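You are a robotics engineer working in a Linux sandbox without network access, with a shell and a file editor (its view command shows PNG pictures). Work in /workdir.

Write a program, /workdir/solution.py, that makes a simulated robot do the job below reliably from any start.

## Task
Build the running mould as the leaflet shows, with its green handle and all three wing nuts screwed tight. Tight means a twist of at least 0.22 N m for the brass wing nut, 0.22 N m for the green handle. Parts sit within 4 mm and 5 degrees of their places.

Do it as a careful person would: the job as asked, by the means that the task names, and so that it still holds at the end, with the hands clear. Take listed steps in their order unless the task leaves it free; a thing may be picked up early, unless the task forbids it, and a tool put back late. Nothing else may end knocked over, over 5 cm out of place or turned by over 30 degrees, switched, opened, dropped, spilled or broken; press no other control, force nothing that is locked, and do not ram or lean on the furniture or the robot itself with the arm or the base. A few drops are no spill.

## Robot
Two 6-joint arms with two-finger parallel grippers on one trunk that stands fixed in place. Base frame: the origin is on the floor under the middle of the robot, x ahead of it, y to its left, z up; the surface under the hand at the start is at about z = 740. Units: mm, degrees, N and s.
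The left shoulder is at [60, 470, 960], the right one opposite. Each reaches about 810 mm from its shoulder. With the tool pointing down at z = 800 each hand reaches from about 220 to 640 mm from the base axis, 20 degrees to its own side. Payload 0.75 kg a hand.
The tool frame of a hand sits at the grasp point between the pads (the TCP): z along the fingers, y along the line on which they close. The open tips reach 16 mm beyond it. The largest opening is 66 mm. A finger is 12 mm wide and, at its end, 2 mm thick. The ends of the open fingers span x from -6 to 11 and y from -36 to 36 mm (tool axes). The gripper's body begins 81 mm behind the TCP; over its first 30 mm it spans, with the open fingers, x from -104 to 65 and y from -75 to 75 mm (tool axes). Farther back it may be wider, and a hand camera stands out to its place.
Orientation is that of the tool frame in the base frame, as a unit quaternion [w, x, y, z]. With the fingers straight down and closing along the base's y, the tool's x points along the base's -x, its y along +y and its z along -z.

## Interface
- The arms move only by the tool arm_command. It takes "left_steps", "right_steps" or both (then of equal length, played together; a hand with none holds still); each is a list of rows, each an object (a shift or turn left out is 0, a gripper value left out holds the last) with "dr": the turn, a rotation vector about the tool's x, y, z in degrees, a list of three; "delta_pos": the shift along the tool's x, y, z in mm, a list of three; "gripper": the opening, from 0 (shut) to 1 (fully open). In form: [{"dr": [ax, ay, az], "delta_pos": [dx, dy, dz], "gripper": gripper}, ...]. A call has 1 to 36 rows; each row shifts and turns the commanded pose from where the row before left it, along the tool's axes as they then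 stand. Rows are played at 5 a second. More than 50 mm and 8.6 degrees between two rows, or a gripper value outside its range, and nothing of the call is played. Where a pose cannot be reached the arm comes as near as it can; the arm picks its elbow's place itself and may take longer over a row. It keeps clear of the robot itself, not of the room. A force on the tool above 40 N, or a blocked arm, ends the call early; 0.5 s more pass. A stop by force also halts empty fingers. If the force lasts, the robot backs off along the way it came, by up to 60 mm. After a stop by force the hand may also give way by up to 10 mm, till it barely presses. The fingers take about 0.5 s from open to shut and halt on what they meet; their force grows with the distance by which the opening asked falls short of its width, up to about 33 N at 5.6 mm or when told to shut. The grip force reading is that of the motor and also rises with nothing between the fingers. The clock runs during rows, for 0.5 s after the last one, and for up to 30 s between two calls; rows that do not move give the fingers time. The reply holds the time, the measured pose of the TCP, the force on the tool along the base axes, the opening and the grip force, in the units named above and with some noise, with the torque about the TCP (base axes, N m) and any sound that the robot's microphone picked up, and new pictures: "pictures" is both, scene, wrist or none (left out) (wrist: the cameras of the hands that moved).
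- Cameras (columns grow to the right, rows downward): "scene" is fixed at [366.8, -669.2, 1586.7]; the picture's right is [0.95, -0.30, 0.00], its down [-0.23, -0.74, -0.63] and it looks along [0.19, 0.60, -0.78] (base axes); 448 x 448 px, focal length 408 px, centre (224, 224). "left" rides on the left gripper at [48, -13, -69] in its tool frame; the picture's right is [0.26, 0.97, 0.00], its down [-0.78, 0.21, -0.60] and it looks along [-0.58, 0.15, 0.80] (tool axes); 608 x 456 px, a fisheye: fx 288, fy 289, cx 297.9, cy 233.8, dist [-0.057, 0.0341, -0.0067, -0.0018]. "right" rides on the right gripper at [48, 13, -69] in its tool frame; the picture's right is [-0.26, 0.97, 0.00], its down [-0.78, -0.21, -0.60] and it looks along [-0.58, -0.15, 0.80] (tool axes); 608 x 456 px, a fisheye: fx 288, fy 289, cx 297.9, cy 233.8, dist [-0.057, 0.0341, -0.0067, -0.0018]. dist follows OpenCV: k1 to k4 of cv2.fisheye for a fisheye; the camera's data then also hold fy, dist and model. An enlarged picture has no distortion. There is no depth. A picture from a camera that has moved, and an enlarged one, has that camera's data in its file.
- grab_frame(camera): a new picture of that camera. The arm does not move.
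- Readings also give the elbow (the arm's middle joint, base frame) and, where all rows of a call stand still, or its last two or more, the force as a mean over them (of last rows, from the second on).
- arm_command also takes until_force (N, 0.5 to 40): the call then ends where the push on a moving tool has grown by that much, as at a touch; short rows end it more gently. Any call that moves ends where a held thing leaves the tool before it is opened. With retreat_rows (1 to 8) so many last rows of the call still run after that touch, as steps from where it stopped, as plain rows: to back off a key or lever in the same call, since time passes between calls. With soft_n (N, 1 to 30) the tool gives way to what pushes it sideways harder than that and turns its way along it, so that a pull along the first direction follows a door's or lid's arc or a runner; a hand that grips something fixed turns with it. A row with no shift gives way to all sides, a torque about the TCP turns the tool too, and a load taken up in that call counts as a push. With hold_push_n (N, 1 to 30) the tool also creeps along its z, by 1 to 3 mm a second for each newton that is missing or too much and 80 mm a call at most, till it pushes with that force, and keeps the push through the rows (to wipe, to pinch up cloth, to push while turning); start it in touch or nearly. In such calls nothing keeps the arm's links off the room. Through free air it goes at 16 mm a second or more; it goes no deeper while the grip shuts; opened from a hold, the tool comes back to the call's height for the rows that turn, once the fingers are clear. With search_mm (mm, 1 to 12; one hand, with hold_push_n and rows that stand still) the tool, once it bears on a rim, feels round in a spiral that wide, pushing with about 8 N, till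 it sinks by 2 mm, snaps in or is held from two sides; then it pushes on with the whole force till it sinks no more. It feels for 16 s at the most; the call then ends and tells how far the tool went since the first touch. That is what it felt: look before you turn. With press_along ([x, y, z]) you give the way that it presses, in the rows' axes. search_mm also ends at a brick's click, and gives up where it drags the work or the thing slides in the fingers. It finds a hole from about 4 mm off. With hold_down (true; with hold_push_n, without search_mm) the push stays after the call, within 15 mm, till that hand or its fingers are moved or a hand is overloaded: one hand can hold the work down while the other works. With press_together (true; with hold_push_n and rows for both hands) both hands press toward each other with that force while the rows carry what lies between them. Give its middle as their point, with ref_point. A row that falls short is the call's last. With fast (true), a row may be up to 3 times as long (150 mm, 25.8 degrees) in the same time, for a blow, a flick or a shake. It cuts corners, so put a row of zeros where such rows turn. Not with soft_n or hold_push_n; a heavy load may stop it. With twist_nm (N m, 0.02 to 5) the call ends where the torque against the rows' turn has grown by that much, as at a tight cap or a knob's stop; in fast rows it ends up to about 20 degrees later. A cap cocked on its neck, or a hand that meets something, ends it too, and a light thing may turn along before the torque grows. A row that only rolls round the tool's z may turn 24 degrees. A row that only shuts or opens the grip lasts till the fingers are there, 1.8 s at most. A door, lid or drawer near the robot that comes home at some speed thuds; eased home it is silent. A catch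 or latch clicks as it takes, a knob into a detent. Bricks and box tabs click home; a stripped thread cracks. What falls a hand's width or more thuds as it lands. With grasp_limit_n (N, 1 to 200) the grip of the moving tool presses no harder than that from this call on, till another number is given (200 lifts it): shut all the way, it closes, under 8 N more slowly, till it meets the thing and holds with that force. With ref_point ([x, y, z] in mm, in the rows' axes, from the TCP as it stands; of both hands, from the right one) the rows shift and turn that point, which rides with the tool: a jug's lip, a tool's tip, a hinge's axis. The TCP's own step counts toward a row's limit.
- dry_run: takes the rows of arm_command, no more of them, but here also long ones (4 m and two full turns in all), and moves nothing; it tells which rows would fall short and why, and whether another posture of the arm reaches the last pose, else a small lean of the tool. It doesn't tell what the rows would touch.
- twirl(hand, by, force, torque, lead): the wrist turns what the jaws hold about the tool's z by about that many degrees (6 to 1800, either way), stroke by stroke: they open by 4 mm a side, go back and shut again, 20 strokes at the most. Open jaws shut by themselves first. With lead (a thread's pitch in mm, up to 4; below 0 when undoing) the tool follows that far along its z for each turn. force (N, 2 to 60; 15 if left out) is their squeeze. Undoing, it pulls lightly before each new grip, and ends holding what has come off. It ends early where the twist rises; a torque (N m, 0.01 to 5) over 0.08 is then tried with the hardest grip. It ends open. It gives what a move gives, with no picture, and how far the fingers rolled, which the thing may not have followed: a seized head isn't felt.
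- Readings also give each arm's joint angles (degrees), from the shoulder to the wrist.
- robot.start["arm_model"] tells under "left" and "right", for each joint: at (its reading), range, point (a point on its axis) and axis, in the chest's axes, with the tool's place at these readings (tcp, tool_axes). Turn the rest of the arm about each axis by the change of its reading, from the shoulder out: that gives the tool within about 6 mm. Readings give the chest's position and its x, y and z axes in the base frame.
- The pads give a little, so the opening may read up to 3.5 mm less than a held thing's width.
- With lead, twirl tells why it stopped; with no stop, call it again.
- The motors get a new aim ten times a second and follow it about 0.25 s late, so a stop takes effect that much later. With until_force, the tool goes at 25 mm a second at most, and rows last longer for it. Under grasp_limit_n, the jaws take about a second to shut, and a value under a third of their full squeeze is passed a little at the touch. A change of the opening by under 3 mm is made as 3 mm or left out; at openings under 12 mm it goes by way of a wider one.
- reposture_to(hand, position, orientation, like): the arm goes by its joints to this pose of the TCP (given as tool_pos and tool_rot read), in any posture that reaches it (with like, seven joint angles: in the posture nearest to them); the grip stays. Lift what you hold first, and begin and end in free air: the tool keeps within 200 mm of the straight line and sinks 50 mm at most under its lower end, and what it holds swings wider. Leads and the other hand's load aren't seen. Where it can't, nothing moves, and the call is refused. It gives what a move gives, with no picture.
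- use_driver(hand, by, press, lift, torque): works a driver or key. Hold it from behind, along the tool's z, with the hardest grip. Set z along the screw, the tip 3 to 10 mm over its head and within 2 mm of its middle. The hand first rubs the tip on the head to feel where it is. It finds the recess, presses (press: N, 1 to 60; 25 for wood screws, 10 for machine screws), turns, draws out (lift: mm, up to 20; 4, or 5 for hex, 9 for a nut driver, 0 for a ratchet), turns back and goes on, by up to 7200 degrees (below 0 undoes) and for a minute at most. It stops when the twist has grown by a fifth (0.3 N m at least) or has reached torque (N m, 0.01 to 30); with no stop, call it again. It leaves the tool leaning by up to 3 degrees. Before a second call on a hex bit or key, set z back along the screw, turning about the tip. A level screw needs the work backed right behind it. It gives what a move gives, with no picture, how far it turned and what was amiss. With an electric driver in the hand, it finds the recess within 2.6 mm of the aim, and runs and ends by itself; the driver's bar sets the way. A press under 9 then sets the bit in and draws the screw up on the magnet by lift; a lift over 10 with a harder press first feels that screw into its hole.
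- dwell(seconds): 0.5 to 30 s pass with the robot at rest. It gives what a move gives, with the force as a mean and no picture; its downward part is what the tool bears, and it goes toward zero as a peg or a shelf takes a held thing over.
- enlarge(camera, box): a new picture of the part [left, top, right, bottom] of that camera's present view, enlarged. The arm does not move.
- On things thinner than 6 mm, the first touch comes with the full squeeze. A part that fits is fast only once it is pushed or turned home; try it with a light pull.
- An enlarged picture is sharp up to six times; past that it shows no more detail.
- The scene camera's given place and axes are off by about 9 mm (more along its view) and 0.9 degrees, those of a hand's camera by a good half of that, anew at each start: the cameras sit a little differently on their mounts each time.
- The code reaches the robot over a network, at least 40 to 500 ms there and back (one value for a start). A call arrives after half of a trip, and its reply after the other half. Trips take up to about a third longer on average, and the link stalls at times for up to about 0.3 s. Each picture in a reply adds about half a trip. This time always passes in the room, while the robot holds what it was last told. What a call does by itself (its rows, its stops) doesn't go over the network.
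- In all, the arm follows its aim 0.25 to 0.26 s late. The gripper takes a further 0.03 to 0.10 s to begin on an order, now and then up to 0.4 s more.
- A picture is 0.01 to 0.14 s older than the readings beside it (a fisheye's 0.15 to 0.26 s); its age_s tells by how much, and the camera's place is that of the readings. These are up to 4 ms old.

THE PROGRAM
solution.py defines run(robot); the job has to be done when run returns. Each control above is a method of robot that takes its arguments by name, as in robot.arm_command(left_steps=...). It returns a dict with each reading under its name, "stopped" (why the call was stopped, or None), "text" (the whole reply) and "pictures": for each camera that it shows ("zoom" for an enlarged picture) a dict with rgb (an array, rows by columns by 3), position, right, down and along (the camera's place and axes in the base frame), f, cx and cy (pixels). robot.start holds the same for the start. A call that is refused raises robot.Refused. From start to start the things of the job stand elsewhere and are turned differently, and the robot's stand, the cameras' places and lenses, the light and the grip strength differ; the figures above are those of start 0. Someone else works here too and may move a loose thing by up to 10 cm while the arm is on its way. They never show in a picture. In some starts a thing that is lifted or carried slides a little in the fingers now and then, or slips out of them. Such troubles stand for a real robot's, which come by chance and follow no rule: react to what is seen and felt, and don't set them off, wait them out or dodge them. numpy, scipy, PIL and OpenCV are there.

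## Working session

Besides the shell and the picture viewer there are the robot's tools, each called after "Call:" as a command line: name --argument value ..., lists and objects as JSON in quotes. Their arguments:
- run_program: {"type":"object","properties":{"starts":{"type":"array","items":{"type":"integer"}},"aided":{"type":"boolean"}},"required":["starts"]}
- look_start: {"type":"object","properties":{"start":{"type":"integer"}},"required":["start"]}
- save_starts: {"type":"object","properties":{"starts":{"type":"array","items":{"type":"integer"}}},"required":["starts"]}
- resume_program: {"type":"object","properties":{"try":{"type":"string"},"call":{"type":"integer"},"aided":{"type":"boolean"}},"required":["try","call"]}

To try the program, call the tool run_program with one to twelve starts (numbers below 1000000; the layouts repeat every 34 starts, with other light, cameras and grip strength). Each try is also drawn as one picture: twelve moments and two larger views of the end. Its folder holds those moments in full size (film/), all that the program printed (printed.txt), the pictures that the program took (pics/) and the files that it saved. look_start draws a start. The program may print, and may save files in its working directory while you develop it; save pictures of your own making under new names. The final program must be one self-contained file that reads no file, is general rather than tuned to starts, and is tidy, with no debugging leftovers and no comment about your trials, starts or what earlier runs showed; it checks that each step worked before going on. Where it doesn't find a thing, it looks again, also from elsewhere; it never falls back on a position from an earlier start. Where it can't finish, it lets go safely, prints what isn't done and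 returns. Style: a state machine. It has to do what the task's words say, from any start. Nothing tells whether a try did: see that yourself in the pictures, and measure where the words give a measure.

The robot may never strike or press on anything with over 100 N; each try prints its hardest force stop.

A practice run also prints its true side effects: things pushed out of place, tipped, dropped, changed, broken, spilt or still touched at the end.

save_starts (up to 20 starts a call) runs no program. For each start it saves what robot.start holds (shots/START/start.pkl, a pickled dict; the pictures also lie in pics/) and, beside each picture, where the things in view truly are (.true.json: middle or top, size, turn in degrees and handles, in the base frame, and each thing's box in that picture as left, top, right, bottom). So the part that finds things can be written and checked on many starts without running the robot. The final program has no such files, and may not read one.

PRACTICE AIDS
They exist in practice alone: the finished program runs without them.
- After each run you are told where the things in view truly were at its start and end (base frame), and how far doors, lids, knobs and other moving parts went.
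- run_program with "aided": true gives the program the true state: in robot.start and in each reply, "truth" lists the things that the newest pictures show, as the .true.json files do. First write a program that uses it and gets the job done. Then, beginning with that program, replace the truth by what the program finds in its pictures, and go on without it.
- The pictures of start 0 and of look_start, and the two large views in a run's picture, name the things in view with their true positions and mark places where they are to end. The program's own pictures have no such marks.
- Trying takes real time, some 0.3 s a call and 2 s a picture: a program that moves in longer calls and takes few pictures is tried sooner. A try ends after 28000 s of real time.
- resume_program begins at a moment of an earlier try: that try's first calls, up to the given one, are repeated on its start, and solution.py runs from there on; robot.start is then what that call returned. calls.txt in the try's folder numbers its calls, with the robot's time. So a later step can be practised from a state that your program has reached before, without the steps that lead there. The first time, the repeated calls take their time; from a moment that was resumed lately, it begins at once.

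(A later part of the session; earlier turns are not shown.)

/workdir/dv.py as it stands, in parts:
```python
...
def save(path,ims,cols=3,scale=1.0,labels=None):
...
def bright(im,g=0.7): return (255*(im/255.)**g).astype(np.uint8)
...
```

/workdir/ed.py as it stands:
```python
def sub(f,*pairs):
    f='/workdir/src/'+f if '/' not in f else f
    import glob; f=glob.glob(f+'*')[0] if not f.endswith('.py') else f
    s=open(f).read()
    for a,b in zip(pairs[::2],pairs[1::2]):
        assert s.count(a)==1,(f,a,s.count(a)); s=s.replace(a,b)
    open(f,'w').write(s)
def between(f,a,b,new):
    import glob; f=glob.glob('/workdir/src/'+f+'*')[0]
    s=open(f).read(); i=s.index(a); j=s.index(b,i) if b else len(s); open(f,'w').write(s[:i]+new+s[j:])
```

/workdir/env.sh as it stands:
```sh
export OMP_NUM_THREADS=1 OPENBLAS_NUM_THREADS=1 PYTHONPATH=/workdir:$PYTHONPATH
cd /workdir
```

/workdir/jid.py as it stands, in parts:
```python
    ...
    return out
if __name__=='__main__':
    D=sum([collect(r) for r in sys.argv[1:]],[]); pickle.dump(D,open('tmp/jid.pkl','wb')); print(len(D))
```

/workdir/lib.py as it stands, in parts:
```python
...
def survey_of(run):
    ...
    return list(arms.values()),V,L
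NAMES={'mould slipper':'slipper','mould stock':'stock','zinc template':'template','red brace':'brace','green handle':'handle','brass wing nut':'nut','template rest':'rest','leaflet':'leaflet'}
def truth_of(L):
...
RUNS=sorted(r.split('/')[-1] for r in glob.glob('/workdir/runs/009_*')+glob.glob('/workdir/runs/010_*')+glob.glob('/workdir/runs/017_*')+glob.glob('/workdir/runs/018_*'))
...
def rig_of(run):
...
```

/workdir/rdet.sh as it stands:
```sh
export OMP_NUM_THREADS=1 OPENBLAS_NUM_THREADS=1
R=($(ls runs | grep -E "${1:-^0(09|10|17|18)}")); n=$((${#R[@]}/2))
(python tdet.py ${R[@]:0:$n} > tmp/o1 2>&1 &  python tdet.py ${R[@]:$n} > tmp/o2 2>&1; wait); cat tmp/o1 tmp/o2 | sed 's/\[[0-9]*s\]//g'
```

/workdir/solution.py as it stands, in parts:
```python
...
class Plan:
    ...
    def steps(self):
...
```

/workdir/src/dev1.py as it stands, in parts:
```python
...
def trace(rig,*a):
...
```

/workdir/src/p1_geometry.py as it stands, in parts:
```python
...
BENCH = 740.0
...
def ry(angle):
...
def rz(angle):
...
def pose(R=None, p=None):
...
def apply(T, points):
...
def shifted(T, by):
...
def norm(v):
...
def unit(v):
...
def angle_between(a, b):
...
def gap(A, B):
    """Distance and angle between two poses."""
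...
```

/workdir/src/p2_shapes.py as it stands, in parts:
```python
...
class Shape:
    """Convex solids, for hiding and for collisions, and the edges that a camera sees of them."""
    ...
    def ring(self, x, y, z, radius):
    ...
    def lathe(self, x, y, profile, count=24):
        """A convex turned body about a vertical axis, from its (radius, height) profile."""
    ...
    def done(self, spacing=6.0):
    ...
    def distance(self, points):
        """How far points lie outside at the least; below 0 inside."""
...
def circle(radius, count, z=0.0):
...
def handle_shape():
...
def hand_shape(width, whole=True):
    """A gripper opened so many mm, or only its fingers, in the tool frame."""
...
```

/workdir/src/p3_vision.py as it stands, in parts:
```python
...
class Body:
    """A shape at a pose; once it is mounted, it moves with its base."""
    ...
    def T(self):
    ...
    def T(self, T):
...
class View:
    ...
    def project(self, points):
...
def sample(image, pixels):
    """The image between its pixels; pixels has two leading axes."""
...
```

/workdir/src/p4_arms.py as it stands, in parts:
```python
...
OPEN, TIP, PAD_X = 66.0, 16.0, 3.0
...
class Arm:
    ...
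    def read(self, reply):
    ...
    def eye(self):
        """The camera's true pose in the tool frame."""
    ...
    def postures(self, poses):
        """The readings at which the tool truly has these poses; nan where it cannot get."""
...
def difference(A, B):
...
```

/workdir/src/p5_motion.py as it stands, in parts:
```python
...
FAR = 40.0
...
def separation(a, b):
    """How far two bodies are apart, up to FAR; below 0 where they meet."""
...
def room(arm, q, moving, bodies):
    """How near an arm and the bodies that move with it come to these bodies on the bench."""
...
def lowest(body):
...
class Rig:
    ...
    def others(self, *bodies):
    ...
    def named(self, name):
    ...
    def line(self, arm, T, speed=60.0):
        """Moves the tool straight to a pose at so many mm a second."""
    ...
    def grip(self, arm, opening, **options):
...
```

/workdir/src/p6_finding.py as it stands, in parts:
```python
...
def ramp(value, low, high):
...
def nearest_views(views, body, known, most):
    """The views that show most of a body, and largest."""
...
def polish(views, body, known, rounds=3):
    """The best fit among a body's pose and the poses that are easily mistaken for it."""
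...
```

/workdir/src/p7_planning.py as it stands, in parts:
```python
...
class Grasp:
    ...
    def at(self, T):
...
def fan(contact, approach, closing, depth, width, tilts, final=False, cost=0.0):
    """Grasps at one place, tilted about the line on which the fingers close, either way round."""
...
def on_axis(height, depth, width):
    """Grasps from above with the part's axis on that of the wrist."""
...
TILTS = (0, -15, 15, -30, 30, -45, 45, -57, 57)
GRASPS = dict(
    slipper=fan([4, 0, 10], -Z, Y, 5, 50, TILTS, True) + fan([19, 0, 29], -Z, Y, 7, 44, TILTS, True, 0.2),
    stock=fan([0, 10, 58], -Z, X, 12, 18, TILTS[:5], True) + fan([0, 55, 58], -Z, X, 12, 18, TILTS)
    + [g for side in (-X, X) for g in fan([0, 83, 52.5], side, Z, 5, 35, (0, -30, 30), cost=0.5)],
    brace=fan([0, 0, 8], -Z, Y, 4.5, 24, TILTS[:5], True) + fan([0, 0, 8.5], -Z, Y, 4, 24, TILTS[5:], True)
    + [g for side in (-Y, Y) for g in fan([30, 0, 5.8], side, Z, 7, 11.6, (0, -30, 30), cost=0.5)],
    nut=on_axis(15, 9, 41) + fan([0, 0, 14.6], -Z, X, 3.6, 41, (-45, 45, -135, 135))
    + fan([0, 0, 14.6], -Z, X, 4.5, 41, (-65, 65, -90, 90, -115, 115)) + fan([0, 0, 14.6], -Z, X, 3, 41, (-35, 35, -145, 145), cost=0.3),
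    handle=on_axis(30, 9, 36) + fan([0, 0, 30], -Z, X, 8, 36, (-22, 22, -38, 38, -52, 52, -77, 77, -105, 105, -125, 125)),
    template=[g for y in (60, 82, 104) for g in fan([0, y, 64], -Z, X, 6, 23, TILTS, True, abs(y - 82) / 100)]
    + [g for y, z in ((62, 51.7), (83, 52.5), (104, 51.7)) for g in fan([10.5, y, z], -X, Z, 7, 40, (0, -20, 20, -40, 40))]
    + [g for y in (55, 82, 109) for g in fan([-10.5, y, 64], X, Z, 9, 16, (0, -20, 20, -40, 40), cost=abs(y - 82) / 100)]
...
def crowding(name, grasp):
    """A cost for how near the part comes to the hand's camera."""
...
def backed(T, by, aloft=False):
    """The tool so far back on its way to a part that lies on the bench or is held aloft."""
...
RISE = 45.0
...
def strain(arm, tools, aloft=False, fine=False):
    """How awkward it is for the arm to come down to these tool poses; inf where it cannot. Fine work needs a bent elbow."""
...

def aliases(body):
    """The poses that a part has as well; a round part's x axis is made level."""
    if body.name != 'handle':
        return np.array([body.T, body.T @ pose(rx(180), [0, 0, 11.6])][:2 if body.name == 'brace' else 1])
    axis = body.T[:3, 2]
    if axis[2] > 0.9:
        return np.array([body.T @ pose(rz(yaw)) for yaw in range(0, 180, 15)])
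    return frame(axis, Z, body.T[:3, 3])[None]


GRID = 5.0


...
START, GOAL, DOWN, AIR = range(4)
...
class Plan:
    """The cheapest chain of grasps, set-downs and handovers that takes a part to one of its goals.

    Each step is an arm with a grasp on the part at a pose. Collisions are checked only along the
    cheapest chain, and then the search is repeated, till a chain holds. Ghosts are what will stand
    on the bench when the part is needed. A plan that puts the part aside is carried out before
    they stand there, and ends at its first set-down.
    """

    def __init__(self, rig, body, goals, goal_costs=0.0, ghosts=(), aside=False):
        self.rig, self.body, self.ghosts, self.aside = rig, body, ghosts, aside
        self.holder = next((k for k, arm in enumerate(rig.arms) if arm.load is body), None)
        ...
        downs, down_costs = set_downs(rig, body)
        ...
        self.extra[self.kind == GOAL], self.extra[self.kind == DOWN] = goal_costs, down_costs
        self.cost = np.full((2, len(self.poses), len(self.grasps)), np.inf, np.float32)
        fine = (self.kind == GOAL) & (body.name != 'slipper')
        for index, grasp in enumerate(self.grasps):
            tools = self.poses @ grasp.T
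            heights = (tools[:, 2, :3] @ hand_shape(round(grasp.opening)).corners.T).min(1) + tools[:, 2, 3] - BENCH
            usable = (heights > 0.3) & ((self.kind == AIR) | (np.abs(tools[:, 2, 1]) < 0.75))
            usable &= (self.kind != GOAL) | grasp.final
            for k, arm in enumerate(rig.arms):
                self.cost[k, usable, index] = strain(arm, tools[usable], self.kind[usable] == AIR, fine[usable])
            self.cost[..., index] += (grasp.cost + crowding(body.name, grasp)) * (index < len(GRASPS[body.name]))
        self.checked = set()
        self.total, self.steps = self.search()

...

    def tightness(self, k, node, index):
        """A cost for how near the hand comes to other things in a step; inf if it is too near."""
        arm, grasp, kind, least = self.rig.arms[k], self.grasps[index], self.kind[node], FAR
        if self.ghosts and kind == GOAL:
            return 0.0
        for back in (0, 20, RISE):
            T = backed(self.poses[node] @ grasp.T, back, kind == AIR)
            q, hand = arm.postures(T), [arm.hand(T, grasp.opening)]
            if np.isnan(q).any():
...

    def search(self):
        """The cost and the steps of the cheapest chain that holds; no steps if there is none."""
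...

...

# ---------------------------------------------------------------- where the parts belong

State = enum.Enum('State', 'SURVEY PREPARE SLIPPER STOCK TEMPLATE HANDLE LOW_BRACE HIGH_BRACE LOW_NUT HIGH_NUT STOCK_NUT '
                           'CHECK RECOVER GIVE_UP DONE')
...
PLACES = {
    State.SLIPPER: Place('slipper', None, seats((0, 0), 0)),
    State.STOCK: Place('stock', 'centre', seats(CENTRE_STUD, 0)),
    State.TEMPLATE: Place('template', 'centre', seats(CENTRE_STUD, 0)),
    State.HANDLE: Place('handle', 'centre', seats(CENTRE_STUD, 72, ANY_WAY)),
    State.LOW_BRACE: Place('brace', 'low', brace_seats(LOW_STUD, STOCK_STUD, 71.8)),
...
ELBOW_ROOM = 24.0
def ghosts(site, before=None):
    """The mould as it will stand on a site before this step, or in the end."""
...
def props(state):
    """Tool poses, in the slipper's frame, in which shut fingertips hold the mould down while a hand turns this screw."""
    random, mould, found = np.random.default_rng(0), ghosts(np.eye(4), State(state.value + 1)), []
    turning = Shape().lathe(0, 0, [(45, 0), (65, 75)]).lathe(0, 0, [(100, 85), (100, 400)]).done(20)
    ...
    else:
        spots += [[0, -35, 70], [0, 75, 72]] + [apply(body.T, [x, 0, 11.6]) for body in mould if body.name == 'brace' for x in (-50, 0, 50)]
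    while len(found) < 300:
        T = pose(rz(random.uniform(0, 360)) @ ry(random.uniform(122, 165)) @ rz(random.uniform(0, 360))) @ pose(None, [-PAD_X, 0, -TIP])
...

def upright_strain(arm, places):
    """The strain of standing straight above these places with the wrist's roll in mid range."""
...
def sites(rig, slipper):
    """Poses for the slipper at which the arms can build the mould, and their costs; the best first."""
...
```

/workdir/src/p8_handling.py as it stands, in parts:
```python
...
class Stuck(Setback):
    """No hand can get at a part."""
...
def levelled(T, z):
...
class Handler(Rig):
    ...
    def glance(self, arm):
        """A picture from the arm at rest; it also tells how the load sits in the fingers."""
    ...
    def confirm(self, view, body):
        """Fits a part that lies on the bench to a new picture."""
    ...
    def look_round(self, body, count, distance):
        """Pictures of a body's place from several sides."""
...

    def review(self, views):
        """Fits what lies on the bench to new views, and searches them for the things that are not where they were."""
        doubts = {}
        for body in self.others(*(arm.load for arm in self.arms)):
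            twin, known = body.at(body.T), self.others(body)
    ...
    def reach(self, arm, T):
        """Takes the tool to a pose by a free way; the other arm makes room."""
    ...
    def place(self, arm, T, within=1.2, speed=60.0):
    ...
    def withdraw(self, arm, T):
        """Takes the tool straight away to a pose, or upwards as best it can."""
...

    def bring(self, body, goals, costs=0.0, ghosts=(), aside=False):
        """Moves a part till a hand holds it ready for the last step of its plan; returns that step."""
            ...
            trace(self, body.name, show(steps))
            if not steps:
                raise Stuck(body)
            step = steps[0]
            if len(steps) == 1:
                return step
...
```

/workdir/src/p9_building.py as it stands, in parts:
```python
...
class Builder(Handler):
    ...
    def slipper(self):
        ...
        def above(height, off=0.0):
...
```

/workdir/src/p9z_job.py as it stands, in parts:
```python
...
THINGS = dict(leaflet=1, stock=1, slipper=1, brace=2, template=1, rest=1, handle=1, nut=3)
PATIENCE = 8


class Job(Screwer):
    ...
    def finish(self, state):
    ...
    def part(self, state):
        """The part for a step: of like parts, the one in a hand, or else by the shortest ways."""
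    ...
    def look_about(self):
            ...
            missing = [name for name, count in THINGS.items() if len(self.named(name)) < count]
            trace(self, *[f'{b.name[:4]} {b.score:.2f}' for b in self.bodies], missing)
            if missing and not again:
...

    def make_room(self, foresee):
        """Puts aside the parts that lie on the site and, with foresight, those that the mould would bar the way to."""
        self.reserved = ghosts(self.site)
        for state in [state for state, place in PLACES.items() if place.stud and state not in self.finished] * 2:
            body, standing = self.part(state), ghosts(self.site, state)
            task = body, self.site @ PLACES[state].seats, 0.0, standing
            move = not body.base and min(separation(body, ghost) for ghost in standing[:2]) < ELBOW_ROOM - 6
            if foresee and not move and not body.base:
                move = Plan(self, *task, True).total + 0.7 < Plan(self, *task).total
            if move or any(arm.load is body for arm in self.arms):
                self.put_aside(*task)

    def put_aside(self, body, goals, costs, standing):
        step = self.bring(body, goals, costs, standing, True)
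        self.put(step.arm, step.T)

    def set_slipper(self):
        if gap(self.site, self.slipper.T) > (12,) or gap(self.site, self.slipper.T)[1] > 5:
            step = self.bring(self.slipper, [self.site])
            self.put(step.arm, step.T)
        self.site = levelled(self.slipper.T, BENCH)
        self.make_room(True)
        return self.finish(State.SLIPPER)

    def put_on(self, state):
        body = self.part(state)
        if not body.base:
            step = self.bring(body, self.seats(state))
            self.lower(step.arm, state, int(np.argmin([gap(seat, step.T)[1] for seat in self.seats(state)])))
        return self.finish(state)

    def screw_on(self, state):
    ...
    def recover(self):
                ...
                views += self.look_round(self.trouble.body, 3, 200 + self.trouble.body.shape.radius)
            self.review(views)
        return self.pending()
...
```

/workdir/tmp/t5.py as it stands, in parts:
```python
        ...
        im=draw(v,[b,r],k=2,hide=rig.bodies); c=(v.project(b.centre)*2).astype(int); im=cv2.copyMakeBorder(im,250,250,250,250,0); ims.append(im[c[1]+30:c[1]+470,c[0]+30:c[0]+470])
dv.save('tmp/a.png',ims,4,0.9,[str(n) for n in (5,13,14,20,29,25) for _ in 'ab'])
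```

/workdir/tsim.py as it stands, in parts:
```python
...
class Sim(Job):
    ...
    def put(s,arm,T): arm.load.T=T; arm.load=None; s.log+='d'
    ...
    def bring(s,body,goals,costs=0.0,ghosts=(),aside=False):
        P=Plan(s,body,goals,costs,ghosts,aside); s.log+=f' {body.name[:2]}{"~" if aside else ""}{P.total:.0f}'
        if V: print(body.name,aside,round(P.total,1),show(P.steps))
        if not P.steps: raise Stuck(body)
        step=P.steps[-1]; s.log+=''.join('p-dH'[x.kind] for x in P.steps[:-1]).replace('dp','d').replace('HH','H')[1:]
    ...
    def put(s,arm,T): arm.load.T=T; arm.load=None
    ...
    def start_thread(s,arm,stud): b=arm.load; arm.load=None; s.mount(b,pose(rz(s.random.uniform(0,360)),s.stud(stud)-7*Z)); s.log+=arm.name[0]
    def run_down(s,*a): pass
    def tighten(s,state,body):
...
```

```bash
. /workdir/env.sh; python - <<'E'
from ed import *
between('p2','def handle_shape','def rest_shape','''def handle_shape():
    knob = [(11, 16), (16, 23), (18, 28), (18, 38), (16.5, 41.5), (13, 44)]
    return Shape().lathe(0, 0, [(11.5, 0), (11.5, 8), (11, 16)]).lathe(0, 0, knob).ring(0, 0, 8, 11.5).done()


''')
E
cat > tmp/t6.py <<'E'
from lib import *
rows=[]
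for run in RUNS[:34:2]:
    rig=rig_of(run); A,V,L=survey_of(run); b=rig.named('handle')[0]; K=rig.others(b)
    b0=b.T; b=polish(V,b.at(b.T@pose(None,-2.5*Z)),K)
    tr=[t for t in truth_of(L) if t['name']=='green handle']
    print(run,f'{b.score:.2f}',angle_between(b.T[:3,2],Z).__round__(1),lowest(b).__round__(1),(b.centre-tr[0]['centre']) if tr else '',flush=True)
    for v in nearest_views(V,b,K,3):
        ax=b.T[:3,2]; to=unit(b.centre-v.centre)
        if abs(ax@to)<0.22:
            side=unit(np.cross(ax,to)); g=np.mgrid[-12:54:0.2,-24:24:0.2]
            P=b.T[:3,3]+g[0][...,None]*ax+g[1][...,None]*side
            rows.append((norm(b.centre-v.centre),sample(v.rgb,v.project(P))[::-1].astype(np.float32)))
rows.sort(key=lambda r:r[0]); print(len(rows),[round(r[0]) for r in rows])
ims=[r[1] for r in rows[:3]]+[np.mean([r[1] for r in rows],0)]
out=[]
for im in ims:
    im=cv2.resize(dv.bright(im.astype(np.uint8)),None,fx=2,fy=2,interpolation=cv2.INTER_CUBIC)
    for z in range(-10,54,5): cv2.line(im,(0,int((54-z)*10)),(12,int((54-z)*10)),(255,255,255),1); cv2.putText(im,str(z),(14,int((54-z)*10)+4),0,0.4,(255,255,255))
    for r,z in [(11.5,0),(11.5,8),(11, 16), (16, 23), (18, 28), (18, 38), (16.5, 41.5), (13, 44)]:
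        for s in(-1,1): cv2.circle(im,(int((24+s*r)*10),int((54-z)*10)),2,(255,0,0),-1)
    out.append(im)
dv.save('tmp/a.png',out,4,0.7,list('1234'))
E
timeout 550 python tmp/t6.py
```

```text
009_start0 0.72 76.6 0.3 [ 3.06  4.12 -0.46]
017_start2 0.62 77.5 -0.2 [-1.19 -6.18 -0.95]
017_start4 0.75 77.8 0.1 [ 4.38  4.29 -0.6 ]
017_start6 0.70 77.2 0.4 [ 4.94  5.4  -0.4 ]
017_start8 0.60 78.5 -0.1 [-0.21 -3.18 -0.64]
017_start10 0.74 77.3 0.4 [-3.75  1.1  -0.39]
017_start12 0.65 77.4 -0.4 [-0.28  3.14 -1.12]
017_start14 0.68 78.3 -0.1 [-1.31 -1.28 -0.73]
017_start16 0.73 77.2 0.5 [ 2.19 -1.38 -0.24]
017_start18 0.38 7.3 -4.7 [-14.78   9.49   1.54]
010_start20 0.71 78.3 0.1 [ 3.16  3.42 -0.52]
018_start22 0.62 78.0 0.1 [-9.1  -0.23 -0.54]
010_start24 0.68 78.0 0.3 [-7.89 -3.88 -0.37]
018_start26 0.68 76.6 -0.3 [ 0.38 -0.56 -0.96]
018_start28 0.70 76.4 -0.5 [-0.97  5.65 -1.12]
010_start30 0.62 78.5 -0.4 [-2.01  1.51 -1.  ]
018_start32 0.71 80.2 -0.2 [-2.19 -2.72 -0.52]
17 [239, 273, 279, 280, 284, 288, 300, 302, 303, 304, 308, 326, 327, 330, 331, 331, 362]
```

View /workdir/tmp/a.png

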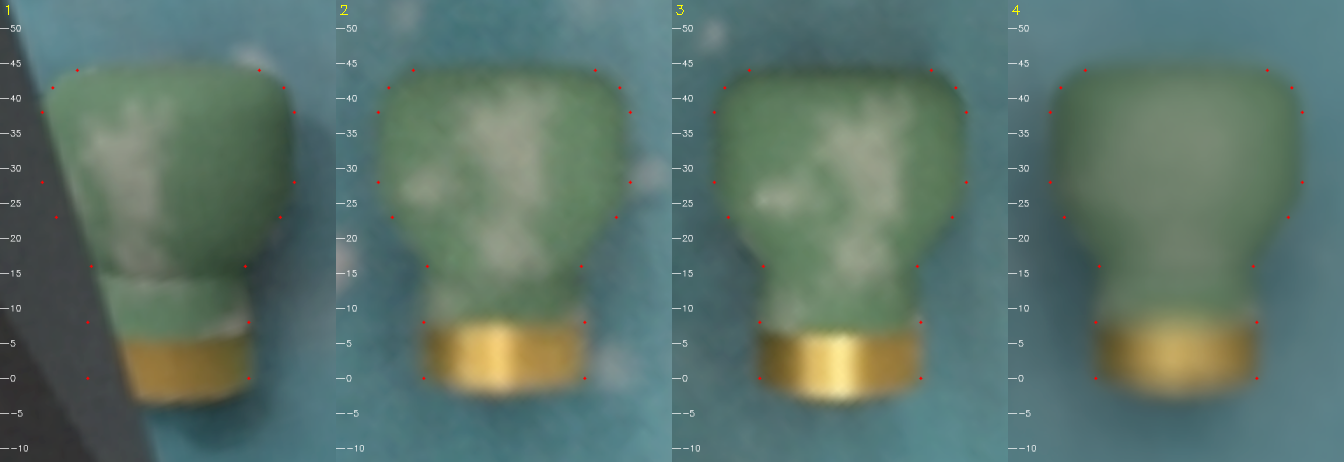

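```bash
. /workdir/env.sh; python - <<'E'
from ed import *
sub('p2',"knob = [(11, 16), (16, 23), (18, 28), (18, 38), (16.5, 41.5), (13, 44)]","knob = [(11, 16), (16, 23), (17.7, 28), (18, 33), (17.7, 38), (16.3, 41.5), (13, 44)]")
sub('p7',"handle=on_axis(30, 9, 36) + fan([0, 0, 30], -Z, X, 8, 36,","handle=on_axis(32, 9, 36) + fan([0, 0, 32], -Z, X, 8, 36,")
E
rm -f tmp/rig_*.pkl; (timeout 1500 bash rdet.sh > tmp/rdet.out 2>&1 &) ; sleep 5
```

```text
(no output)
```

```bash
. /workdir/env.sh; python - <<'E'
from ed import *
sub('p7',
"""cost=0.3),
    handle=on_axis(32, 9, 36) + fan([0, 0, 32], -Z, X, 8, 36, (-22, 22, -38, 38, -52, 52, -77, 77, -105, 105, -125, 125)),""",
"""cost=0.3)
    + fan([0, 1, 5], -Y, Z, 3, 11, TILTS, cost=1),
    handle=on_axis(32, 9, 36) + fan([0, 0, 32], -Z, X, 8, 36, (-22, 22, -38, 38, -52, 52, -77, 77, -105, 105, -125, 125))
    + fan([0, 0, 22], -Y, Z, 5, 44, TILTS, cost=0.7),""",
'''def aliases(body):''',
'''def grasp_strain(arm, grasp, poses, aloft=False, fine=False):
    """The strain of a grasp on a part at these poses; inf where the fingers would meet the bench."""
    tools, cost = poses @ grasp.T, np.full(len(poses), np.inf)
    aloft, fine = np.broadcast_arrays(aloft, fine, cost)[:2]
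    heights = (tools[:, 2, :3] @ hand_shape(round(grasp.opening)).corners.T).min(1) + tools[:, 2, 3] - BENCH
    usable = (heights > 0.3) & (aloft | (np.abs(tools[:, 2, 1]) < 0.75))
    cost[usable] = strain(arm, tools[usable], aloft[usable], fine[usable])
    return cost


def tightness(arm, T, opening, bodies, ghosts=(), aloft=False):
    """A cost for how near the hand comes to things on its way to a pose; inf if it is too near."""
    least = FAR
    for back in (0, 20, RISE):
        tool = backed(T, back, aloft)
        q, hand = arm.postures(tool), [arm.hand(tool, opening)]
        if np.isnan(q).any():
            return np.inf
        least = min(least, room(arm, q, hand, bodies) - back / 10, room(arm, q, hand, ghosts) - 18)
    return 2 * ramp(least, 10, 1) ** 2 if least > 1 else np.inf


def aliases(body):''',
'''GRID = 5.0
''',
'''def picking_cost(rig, body, others):
    """The cost of the easiest grasp on a part as it lies among others."""
    poses, best = aliases(body), np.inf
    options = [(cost + grasp.cost + crowding(body.name, grasp), arm, T, grasp) for arm in rig.arms for grasp in GRASPS[body.name]
               for cost, T in zip(grasp_strain(arm, grasp, poses), poses)]
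    for cost, arm, T, grasp in sorted(options, key=lambda option: option[0]):
        if cost < best:
            best = min(best, cost + tightness(arm, T @ grasp.T, grasp.opening, others))
    return best


GRID = 5.0
''',
'''    on the bench when the part is needed. A plan that puts the part aside is carried out before
    they stand there, and ends at its first set-down.''',
'''    on the bench when the part is needed, and some parts will be gone by then. A plan that puts the
    part aside is carried out before that, and ends at its first set-down.''',
"goal_costs=0.0, ghosts=(), aside=False):\n        self.rig, self.body, self.ghosts, self.aside = rig, body, ghosts, aside",
"goal_costs=0.0, ghosts=(), aside=False, gone=()):\n        self.rig, self.body, self.ghosts, self.aside, self.gone = rig, body, ghosts, aside, gone",
'''            tools = self.poses @ grasp.T
            heights = (tools[:, 2, :3] @ hand_shape(round(grasp.opening)).corners.T).min(1) + tools[:, 2, 3] - BENCH
            usable = (heights > 0.3) & ((self.kind == AIR) | (np.abs(tools[:, 2, 1]) < 0.75))
            usable &= (self.kind != GOAL) | grasp.final
            for k, arm in enumerate(rig.arms):
                self.cost[k, usable, index] = strain(arm, tools[usable], self.kind[usable] == AIR, fine[usable])
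''','''            for k, arm in enumerate(rig.arms):
                self.cost[k, :, index] = grasp_strain(arm, grasp, self.poses, self.kind == AIR, fine)
            self.cost[:, (self.kind == GOAL) & (not grasp.final), index] = np.inf
''',
"self.cost = np.full((2, len(self.poses), len(self.grasps)), np.inf, np.float32)","self.cost = np.empty((2, len(self.poses), len(self.grasps)), np.float32)",
)
between('p7','    def tightness(self','    def search(','''    def tightness(self, k, node, index):
        grasp, kind = self.grasps[index], self.kind[node]
        if self.ghosts and kind == GOAL:
            return 0.0
        return tightness(self.rig.arms[k], self.poses[node] @ grasp.T, grasp.opening, self.rig.others(self.body, *self.gone),
                         self.ghosts if kind == DOWN or not self.aside else (), kind == AIR)

''')
sub('p7','''# ---------------------------------------------------------------- where the parts belong
''','''def touches(spots, tilts):
    """Tool poses, leaning at random between these tilts, in which shut fingertips touch one of the spots from above."""
    random = np.random.default_rng(0)
    while True:
        T = pose(rz(random.uniform(0, 360)) @ ry(180 - random.uniform(*tilts)) @ rz(random.uniform(0, 360))) @ pose(None, [-PAD_X, 0, -TIP])
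        yield shifted(T, spots[random.integers(len(spots))] - apply(T, hand_shape(0).corners)[:, 2].min() * Z)


FACES = dict(slipper=[[-60, 0, 17.6], [60, 0, 17.6]], stock=[[-9, 55, 50], [9, 55, 50]], brace=[[0, 0, 0], [0, 0, 11.6], [0, 12, 6]],
             template=[[11.5, 83, 50], [9.5, 83, 43], [0, 75, 70], [0, 75, 72]], nut=[[0, 7, 4.6]], handle=[[0, 18, 33], [0, 0, 44]])


def best_slide(rig, body):
    """The arm, the pose of its fingertips on a part, and the shift by which they slide it to where a hand can take it."""
    others, shifts, shares = rig.others(body), [], np.linspace(0, 1, 7)
    apart = np.array([separation(body, other) for other in others])
    for by in np.vstack([circle(length, 16) for length in (50, 80, 120, 160)]):
        way = [body.at(shifted(body.T, share * by)) for share in shares[1:]]
        clear = all((np.array([separation(twin, other) for other in others]) > np.minimum(apart + 0.2 * share * norm(by) - 1, 18)).all()
                    for twin, share in zip(way, shares[1:]))
        if clear and rig.bench.distance(apply(way[-1].T, body.shape.corners) + Z).max() < -10:
            barred = ramp(min((separation(way[-1], ghost) for ghost in rig.reserved), default=FAR), FAR, 20)
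            shifts.append((picking_cost(rig, way[-1], others) + 2 * barred + norm(by) / 150, by))
    spots = apply(aliases(body)[0], FACES[body.name])
    tools = np.array(list(itertools.islice(touches(spots[spots[:, 2].argmax()][None], (0, 60)), 600)))
    for cost, by in sorted((shift for shift in shifts if np.isfinite(shift[0])), key=lambda shift: shift[0])[:8]:
        options = [(cost, arm, T) for arm in rig.arms
                   for cost, T in zip(sum(strain(arm, shifted(tools, share * by), fine=True) for share in (0, 0.5, 1)), tools)]
        for cost, arm, T in sorted((option for option in options if np.isfinite(option[0])), key=lambda option: option[0])[:80]:
            if separation(arm.hand(shifted(T, 8 * Z), 0), body) > 3 and all(
                    tightness(arm, shifted(T, share * by), 0, others) < 0.5 for share in shares[::2]):
                return arm, T, by
    return None


# ---------------------------------------------------------------- where the parts belong
''',
"random, mould, found = np.random.default_rng(0), ghosts(np.eye(4), State(state.value + 1)), []","mould = ghosts(np.eye(4), State(state.value + 1))")
between('p7','    while len(found) < 300:','def upright_strain','''
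    def clear(T):
        hands = [Body('', hand_shape(0), backed(shifted(T, rise * Z), back, True)) for rise, back in ((6, 0), (12, 25), (12, RISE))]
        return all(separation(hand, body) > 5 and apply(hand.T, hand.shape.corners)[:, 2].min() > 15 for hand in hands for body in mould)

    return np.array(list(itertools.islice(filter(clear, touches(spots, (15, 58))), 300)))


''')
sub('p8','''    def bring(self''','''    def slide(self, body):
        """Lays shut fingertips on a part that no grasp gets at, and slides it along the bench."""
        way = best_slide(self, body)
        if not way:
            raise Stuck(body)
        arm, T, by = way
        trace(self, 'slide', body.name, arm.name, by, angle_between(T[:3, 2], -Z))
        self.reach(arm, shifted(T, RISE * Z))
        before = body.centre
        self.confirm(self.glance(arm), body)
        T = shifted(T, body.centre - before)
        self.grip(arm, 0)
        self.place(arm, shifted(T, 8 * Z), 2)
        self.line(arm, shifted(T, -5 * Z), 15)
        self.line(arm, shifted(T, by - 5 * Z), 40)
        trace(self, 'slid', difference(arm.tool(), shifted(T, by))[:3])
        body.T = shifted(body.T, by)
        self.withdraw(arm, shifted(arm.tool(), RISE * Z))
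        self.grip(arm, OPEN)
        self.review(self.look_round(body, 2, 200 + body.shape.radius), [body])

    def bring(self''',
'''            if not steps:
                raise Stuck(body)
            step = steps[0]
''','''            if not steps and any(arm.load is body for arm in self.arms):
                raise Stuck(body)
            if not steps:
                self.slide(body)
                continue
            step = steps[0]
''',
'''    def review(self, views):
        """Fits what lies on the bench to new views, and searches them for the things that are not where they were."""
        doubts = {}
        for body in self.others(*(arm.load for arm in self.arms)):''',
'''    def review(self, views, bodies):
        """Fits these bodies to new views, and searches them for those that are not where they were."""
        doubts = {}
        for body in bodies:''')
between('p9z','    def make_room(','    def put_on(','''    def make_room(self, foresee):
        """Puts aside the parts that lie on the site and, with foresight, those that the mould would bar the way to."""
        self.reserved = ghosts(self.site)
        states = [state for state, place in PLACES.items() if place.stud and state not in self.finished]
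        for state in states * 2:
            body, standing = self.part(state), ghosts(self.site, state)
            task, held = (body, self.site @ PLACES[state].seats, 0.0, standing), any(arm.load is body for arm in self.arms)
            if body.base:
                continue
            if foresee and not held and picking_cost(self, body, self.others(body)) > AWKWARD and best_slide(self, body):
                self.slide(body)
            move = held or min(separation(body, ghost) for ghost in standing[:2]) < ELBOW_ROOM - 6
            if foresee and not move:
                gone = [self.part(earlier) for earlier in states[:states.index(state)]]
                move = Plan(self, *task, aside=True).total + 0.7 < Plan(self, *task, gone=gone).total
            if move:
                self.put_aside(*task)

    def put_aside(self, body, goals, costs, standing):
        step = self.bring(body, goals, costs, standing, True)
        self.put(step.arm, step.T)

    def set_slipper(self):
        if (np.array(gap(self.site, self.slipper.T)) > (12, 5)).any():
            step = self.bring(self.slipper, [self.site])
            self.put(step.arm, step.T)
        self.site = levelled(self.slipper.T, BENCH)
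        self.make_room(True)
        return self.finish(State.SLIPPER)

''')
sub('p9z',"PATIENCE = 8\n","PATIENCE, AWKWARD = 8, 4.5\n","self.review(views)","self.review(views, self.others(*(arm.load for arm in self.arms)))")
s=open('tsim.py').read()
s=s.replace("""        P=Plan(s,body,goals,costs,ghosts,aside); s.log""","""        P=Plan(s,body,goals,costs,ghosts,aside)
        if not P.steps: s.slide(body); P=Plan(s,body,goals,costs,ghosts,aside)
        s.log""").replace("    def run_down(","""    def slide(s,body):
        w=best_slide(s,body)
        if not w: raise Stuck(body)
        c=picking_cost(s,body,s.others(body)); body.T=shifted(body.T,w[2]); s.log+=f' SLIDE-{body.name[:2]}({c:.1f}>{picking_cost(s,body,s.others(body)):.1f},{norm(w[2]):.0f})'
    def run_down(""")
open('tsim.py','w').write(s)
E
cat tmp/o1 tmp/o2
```

```text
start0 leaf 0.70 stoc 0.79 slip 0.74 brac 0.85 0.84 temp 0.81 rest 0.76 hand 0.72 nut 0.77 0.77 0.76
start1 leaf 0.66 stoc 0.76 slip 0.68 brac 0.75 0.73 temp 0.75 rest 0.71 hand 0.68 nut 0.71 0.71 0.69
start11 leaf 0.68 stoc 0.88 slip 0.72 brac 0.86 0.82 temp 0.66 rest 0.73 hand 0.62 nut 0.75 0.73 0.72
start15 leaf 0.68 stoc 0.85 slip 0.74 brac 0.83 0.80 temp 0.62 rest 0.76 hand 0.70 nut 0.77 0.75 0.74
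start16 leaf 0.65 stoc 0.80 slip 0.72 brac 0.87 0.80 temp 0.58 rest 0.76 hand 0.74 nut 0.76 0.76 0.69
start18 leaf 0.73 stoc 0.84 slip 0.74 brac 0.85 0.78 temp 0.65 rest 0.73 hand 0.74 nut 0.78 0.78 0.75
```

```bash
. /workdir/env.sh; sleep 500; cat tmp/o1 tmp/o2 | cut -c1-200
```

```text
start0 leaf 0.70 stoc 0.79 slip 0.74 brac 0.85 0.84 temp 0.81 rest 0.76 hand 0.72 nut 0.77 0.77 0.76
start1 leaf 0.66 stoc 0.76 slip 0.68 brac 0.75 0.73 temp 0.75 rest 0.71 hand 0.68 nut 0.71 0.71 0.69
start11 leaf 0.68 stoc 0.88 slip 0.72 brac 0.86 0.82 temp 0.66 rest 0.73 hand 0.62 nut 0.75 0.73 0.72
start13 leaf 0.65 stoc 0.87 slip 0.75 brac 0.84 0.82 temp 0.64 rest 0.75 hand 0.70 nut 0.79 0.77 0.76
start17 leaf 0.67 stoc 0.83 slip 0.74 brac 0.84 0.81 temp 0.58 rest 0.74 hand 0.67 nut 0.75 0.73 0.72
start20 leaf 0.68 stoc 0.82 slip 0.72 brac 0.83 0.83 temp 0.67 rest 0.76 hand 0.71 nut 0.75 0.73 0.71
start24 leaf 0.60 stoc 0.81 slip 0.73 brac 0.81 0.77 temp 0.63 rest 0.75 hand 0.69 nut 0.76 0.73 0.72
start27 leaf 0.71 stoc 0.71 slip 0.71 brac 0.86 0.84 temp 0.58 rest 0.73 hand 0.63 nut 0.74 0.74 0.71
start3 leaf 0.74 stoc 0.85 slip 0.75 brac 0.81 0.81 temp 0.65 rest 0.79 hand 0.63 nut 0.79 0.72 0.69
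start30 leaf 0.62 stoc 0.77 slip 0.72 brac 0.85 0.79 temp 0.65 rest 0.78 hand 0.61 nut 0.77 0.73 0.69
start33 leaf 0.71 stoc 0.81 slip 0.76 brac 0.86 0.78 temp 0.60 rest 0.77 hand 0.64 nut 0.77 0.75 0.75
start5 leaf 0.70 stoc 0.85 slip 0.74 brac 0.84 0.82 temp 0.61 rest 0.76 hand 0.71 nut 0.76 0.75 0.74
start7 leaf 0.64 stoc 0.80 slip 0.76 brac 0.82 0.82 temp 0.62 rest 0.80 hand 0.73 nut 0.78 0.77 0.71
start9 leaf 0.74 stoc 0.85 slip 0.73 brac 0.81 0.79 temp 0.69 rest 0.76 hand 0.67 nut 0.72 0.72 0.70
start10 leaf 0.63 stoc 0.87 slip 0.76 brac 0.87 0.83 temp 0.79 rest 0.77 hand 0.73 nut 0.78 0.75 0.68
start15 leaf 0.68 stoc 0.85 slip 0.74 brac 0.83 0.80 temp 0.62 rest 0.76 hand 0.70 nut 0.77 0.75 0.74
start16 leaf 0.65 stoc 0.80 slip 0.72 brac 0.87 0.80 temp 0.58 rest 0.76 hand 0.74 nut 0.76 0.76 0.69
start18 leaf 0.73 stoc 0.84 slip 0.74 brac 0.85 0.78 temp 0.65 rest 0.73 hand 0.74 nut 0.78 0.78 0.75
start2 leaf 0.63 stoc 0.82 slip 0.71 brac 0.82 0.80 temp 0.60 rest 0.76 hand 0.64 nut 0.73 0.71 0.69
start4 leaf 0.71 stoc 0.84 slip 0.72 brac 0.85 0.84 temp 0.63 rest 0.78 hand 0.73 nut 0.78 0.76 0.65
start6 leaf 0.74 stoc 0.76 slip 0.75 brac 0.85 0.83 temp 0.59 rest 0.78 hand 0.70 nut 0.77 0.74 0.71
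start8 leaf 0.65 stoc 0.73 slip 0.67 brac 0.79 0.73 temp 0.63 rest 0.72 hand 0.61 nut 0.70 0.66 0.63
start19 leaf MISSING stoc 0.86 slip 0.75 brac 0.83 0.81 temp 0.61!(12) rest 0.79!(11) hand 0.64!(12) nut 0.79 0.77 0.71
start21 leaf 0.65 stoc 0.83 slip 0.73 brac 0.85 0.78 temp 0.58 rest 0.79 hand 0.74 nut 0.72 0.71 0.68
start22 leaf 0.79 stoc 0.83 slip 0.72 brac 0.85 0.80 temp 0.77 rest 0.73 hand 0.63 nut 0.77 0.77 0.75
start23 leaf 0.69 stoc 0.83 slip 0.74 brac 0.80 0.77 temp 0.64 rest 0.81 hand 0.63 nut 0.77 0.72 0.70
start25 leaf 0.69 stoc 0.82 slip 0.74 brac 0.88 0.86 temp 0.65 rest 0.74 hand 0.63 nut 0.79 0.78 0.77
start26 leaf 0.71 stoc 0.80 slip 0.75 brac 0.88 0.81 temp 0.71 rest 0.74 hand 0.68 nut 0.79 0.75 0.75
start28 leaf 0.62 stoc 0.82 slip 0.73 brac 0.82 0.80 temp 0.56 rest 0.74 hand 0.70 nut 0.75 0.75 0.74
start29 leaf 0.64 stoc 0.77 slip 0.70 brac 0.79 0.75 temp 0.43 rest 0.70 hand 0.69 nut 0.78 0.75 0.70
```

```bash
. /workdir/env.sh; while pgrep -f tdet.py >/dev/null; do sleep 5; done; tail -n 3 tmp/o1 tmp/o2 | cut -c1-200; cat > tall.sh <<'E'
. /workdir/env.sh
(timeout 1500 python tsim.py "n%2==0 and ${1:-True}" > tmp/s1 2>&1 & timeout 1500 python tsim.py "n%2==1 and ${1:-True}" > tmp/s2 2>&1; wait); cat tmp/s1 tmp/s2 | sort -n
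E
(bash tall.sh > tmp/tall.out 2>&1 &); sleep 400; cat tmp/s1 tmp/s2
```

```text
==> tmp/o1 <==
start10 leaf 0.63 stoc 0.87 slip 0.76 brac 0.87 0.83 temp 0.79 rest 0.77 hand 0.73 nut 0.78 0.75 0.68
start12 leaf 0.61 stoc 0.70 slip 0.71 brac 0.78 0.78 temp 0.63 rest 0.75 hand 0.64 nut 0.69 0.66 0.65
start14 leaf 0.69 stoc 0.86 slip 0.74 brac 0.88 0.83 temp 0.62 rest 0.77 hand 0.70 nut 0.77 0.76 0.73

==> tmp/o2 <==
start29 leaf 0.64 stoc 0.77 slip 0.70 brac 0.79 0.75 temp 0.43 rest 0.70 hand 0.69 nut 0.78 0.75 0.70
start31 leaf 0.67 stoc 0.78 slip 0.70 brac 0.82 0.81 temp 0.61 rest 0.74 hand 0.66 nut 0.71 0.64 0.64
start32 leaf 0.65 stoc 0.77 slip 0.72 brac 0.83 0.79 temp 0.45 rest 0.75 hand 0.70 nut 0.75 0.69 0.67
0 43s [340. -80.] -100 site 9.1 nu~5 sl5 ha~5 | st3l te5l ha2r[0.2] br2r br2r nu2l[0.1] nu8ddddr[0.1] nu9ddddr[0.5]
2 23s [380.  60.] -160 site 4.3 sl3 nu~7 nu~4 ha~6 | st2l te6Hr ha2l[0.2] br3r br2r nu5ddl[0.6] nu8ddddr[0.2] nu8ddddr[0.3]
4 28s [400.  80.] 40 site 11.2 st~5 sl5 te~24 br~14 SLIDE-nu(inf>0.4,160) nu~10 nu~7 te~22 ha~10 br~12 nu~11 | st2l SLIDE-te(0.0>0.0,50) teinf !!! there is no free way to move the template
6 21s [ 420. -220.] -10 site 10.7 br~5 sl11dd SLIDE-br(inf>0.0,80) nu~8 nu~9 nu~9 | st6ddr te5Hr ha5ddr[0.5] br2r br2r nu5ddr[1.5] nu5ddr[0.1] nu5ddr !!! no hand can hold the mould
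8 24s [400.  40.] 90 site 3.1 sl3 | st2l te6Hr ha6ddl[0.2] br2r br4r nu7ddddr[0.1] nu5ddl[0.2] nu9ddddr[0.4]
10 18s [360. -60.] -110 site 9.6 br~6 sl11dd | st3l te4l ha8ddddr[0.2] br3r br2r nu8ddl[0.1] nu5ddr[0.1] nu11ddddr[0.8]
12 26s [300.  80.] -80 site 5.5 sl4 br~6 nu~6 br~6 nu~9 | st2l te2l ha6ddl[0.2] br2l br2r nu3l[0.1] nu5ddr[0.1] nu8ddl[0.1]
14 35s [340.  80.] 180 site 7.4 ha~9 sl3 SLIDE-te(inf>0.1,50) ha~5 nu~9 nu~8 | st2l te5Hr ha2l[0.2] br2r br2r nu7ddl[0.3] nu5ddl[0.1] nu5ddr[0.1]
16 22s [420.  80.] 40 site 8.9 sl4 ha~8 br~21 nu~13 ha~8 br~7 nu~10 | st4l SLIDE-te(0.4>0.0,50) teinf !!! there is no free way to move the template
18 18s [340. -80.] -100 site 9.4 br~5 sl5 nu~7 nu~4 | st4l te6Hr ha5ddr[0.2] br2r br2r nu2l[0.1] nu5ddr[0.1] nu5ddr[0.6]
20 32s [300.  60.] -80 site 3.6 sl4 SLIDE-te(inf>0.0,50) ha~8 SLIDE-br(inf>0.9,80) br~24 nu~9 nu~10 br~22 nu~9 nu~6 | st2l te5Hr ha2l[0.2] br13ddl br2r nu2l[0.1] nu5ddr[0.1] nu8ddl[0.1]
22 20s [320. -60.] -100 site 6.1 sl3 br~6 nu~8 | st3l te3l ha7ddddr[0.2] br3r br2r nu2l[0.1] nu5ddr[0.1] nu9ddddr[0.5]
24 45s [320.   0.] 40 site 6.0 br~5 sl4 nu~8 nu~7 nu~8 nu~7 | st3l te6Hr ha5ddr[0.3] br2r br2l nu6ddr[0.1] nu9ddddl[0.1] nu8ddddl[0.1]
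26 24s [300. -60.] -100 site 3.6 sl3 SLIDE-br(inf>0.1,50) nu~9 SLIDE-nu(inf>0.5,50) | st3l te4l ha5ddr[0.2] br2r br2r nu6ddl[0.1] nu5ddr[0.1] nu8ddddr[0.2]
1 51s [300. 120.] -80 site 5.1 sl4 br~5 nu~6 nu~10 nu~5 | st2l te2l ha8ddddl[0.2] br2l br3r nu2l[0.1] nu5ddr[0.2] nu5ddl[0.1]
3 22s [340. -80.] -100 site 4.7 sl4 SLIDE-br(inf>0.0,160) nu~9 nu~6 | st4l te5Hr ha5ddr[0.2] br2r br2r nu2l[0.1] nu5ddr[0.1] nu5ddr[0.5]
5 21s [360. -20.] -40 site 8.4 br~5 sl5 nu~6 | st3l te9ddHr ha5ddr[0.5] br3r br2r nu7ddr[0.1] nu5ddr[0.2] nu2l[0.3]
7 20s [360. -60.] -110 site 8.1 sl3 SLIDE-br(inf>0.0,120) nu~6 nu~8 | st3l te7Hr ha5ddr[0.2] br3r br2r nu2l[0.1] nu5ddr[0.1] nu5ddr[0.9]
9 32s [460.  80.] 40 site 15.2 sl3 te~23 ha~10 SLIDE-br(inf>0.2,80) br~23 nu~12 nu~7 te~22 ha~6 br~28 nu~12 | st3l !!! there is no free way to move the template
11 23s [340.  40.] -60 site 4.8 sl4 ha~7 nu~9 nu~12 nu~9 | st2l te5Hr ha2l[0.2] br2l br3r nu5ddl[0.1] nu5ddr[0.1] nu6ddl[0.1]
13 29s [360. 140.] 140 site 4.7 sl6 SLIDE-te(inf>0.0,50) SLIDE-br(inf>0.2,50) nu~8 nu~5 | st2l te5Hr ha6ddl[0.7] br2r br3r nu6ddl[0.3] nu3l[0.1] nu5ddr[0.2]
15 25s [300.  80.] -80 site 7.1 br~5 sl4 ha~6 nu~9 nu~8 | st2l SLIDE-te(3.0>0.1,50) te6Hr ha2l[0.2] br2l br3r nu8ddddl[0.1] nu5ddr[0.1] nu10ddddl[0.1]
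17 22s [340. 100.] 180 site 3.3 sl3 | st2l te6Hr ha6ddl[0.3] br2r br2r nu8ddddl[0.1] nu8ddl[0.1] nu7ddddr[0.1]
19 22s [380.  60.] -160 site 8.9 br~5 sl3 nu~7 nu~5 nu~9 | st2l te7Hr ha10ddddl[0.2] br3r br2r nu7ddl[0.7] nu2r[0.2] nu8ddddr[0.3]
21 21s [320. -80.] -110 site 6.3 br~5 sl6 ha~5 | st3l te6Hr ha2r[0.2] br2r br2r nu6ddl[0.1] nu9ddddr[0.1] nu5ddr[0.2]
23 20s [320. -60.] -100 site 6.2 sl4 SLIDE-br(inf>0.8,80) nu~9 nu~8 nu~9 | st3l te6Hr ha5ddr[0.2] br5ddl br2r nu6ddl[0.1] nu5ddr[0.1] nu5ddr[0.5]
25 23s [360. -40.] -30 site 4.5 sl5 nu~11 | st3l te2l ha9ddddr[0.2] br2r br2r nu8ddddr[0.2] nu5ddr[0.2] nu7ddl[0.2]
27 22s [380.  80.] -170 site 7.6 sl6 te~8 | st2l te5Hl ha7ddl[0.2] br3r br2r nu6ddl[0.8] nu6ddl[0.3] nu5ddr[0.2]
29 8s [ 420. -240.] -10 site 10.5 br~4 SLIDE-sl(0.6>0.6,50) slinf !!! there is no free way to move the slipper
31 18s [420. 200.] -20 site 10.7 sl4 te~23 te~23 | st2l SLIDE-te(0.0>0.0,50) teinf !!! there is no free way to move the template
33 18s [340. -80.] -100 site 5.1 sl11dd ha~8 | st4l te6Hr ha5ddr[0.2] br2r br2r nu6ddl[0.1] nu8ddddr[0.1] nu5ddr[0.4]
```

```bash
. /workdir/env.sh; sleep 45; cat tmp/s1 | tail -n 3; cat > top.py <<'E'
from lib import *
def top(rig,site=None,title='',k=0.5):
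    im=np.full((int(900*k),int(1400*k),3),30,np.uint8)
    px=lambda P:np.rint(np.c_[(700-P[:,1])*k,(1000-P[:,0])*k]).astype(np.int32)
    cv2.fillConvexPoly(im,cv2.convexHull(px(rig.bench.corners)),(40,80,90))
    col=dict(slipper=(200,170,120),stock=(220,200,100),template=(220,220,220),brace=(220,60,60),nut=(255,200,0),handle=(60,200,60),rest=(150,110,70),leaflet=(255,255,255))
    for b in rig.bodies:
        for h in b.shape.hulls: cv2.fillConvexPoly(im,cv2.convexHull(px(apply(b.T,h))),col[b.name])
    if site is not None:
        for b in ghosts(site):
            for h in b.shape.hulls: cv2.polylines(im,[cv2.convexHull(px(apply(b.T,h)))],True,(0,255,255),1)
    for a in rig.arms: cv2.circle(im,tuple(px(a.shoulder[None])[0]),int(590*k),(120,120,255),1)
    cv2.putText(im,str(title),(5,20),0,0.7,(255,255,0),2)
    return im
if __name__=='__main__':
    ims=[]
    for run in RUNS:
        n=int(run.split('start')[1])
        if eval(sys.argv[1]):
            rig=rig_of(run); rig.__class__=Job
            ims.append(top(rig,sites(rig,rig.slipper)[0][0],n)[30:400,40:660])
    dv.save('tmp/a.png',ims,2,1.0,['']*len(ims))
E
timeout 300 python top.py 'n in (4,6,9,16,29,31)'
```

```text
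28 20s [320. -60.] -110 site 6.1 br~5 sl3 | st3l SLIDE-te(inf>0.0,160) te5Hr ha9ddddr[0.2] br2r br2r nu6ddl[0.1] nu8ddddr[0.1] nu5ddr[0.1]
30 19s [420.  40.] 100 site 7.9 br~6 sl3 ha~10 nu~8 nu~8 | st2l te6Hr ha6ddl[0.5] br2r br3r nu8ddddr[0.3] nu5ddl[0.1] nu5ddr[0.4]
32 15s [ 420. -240.] -20 site 8.4 sl3 | st6ddr te5Hr ha5ddr[0.5] br2r br2r nu7ddddr !!! no hand can hold the mould
```

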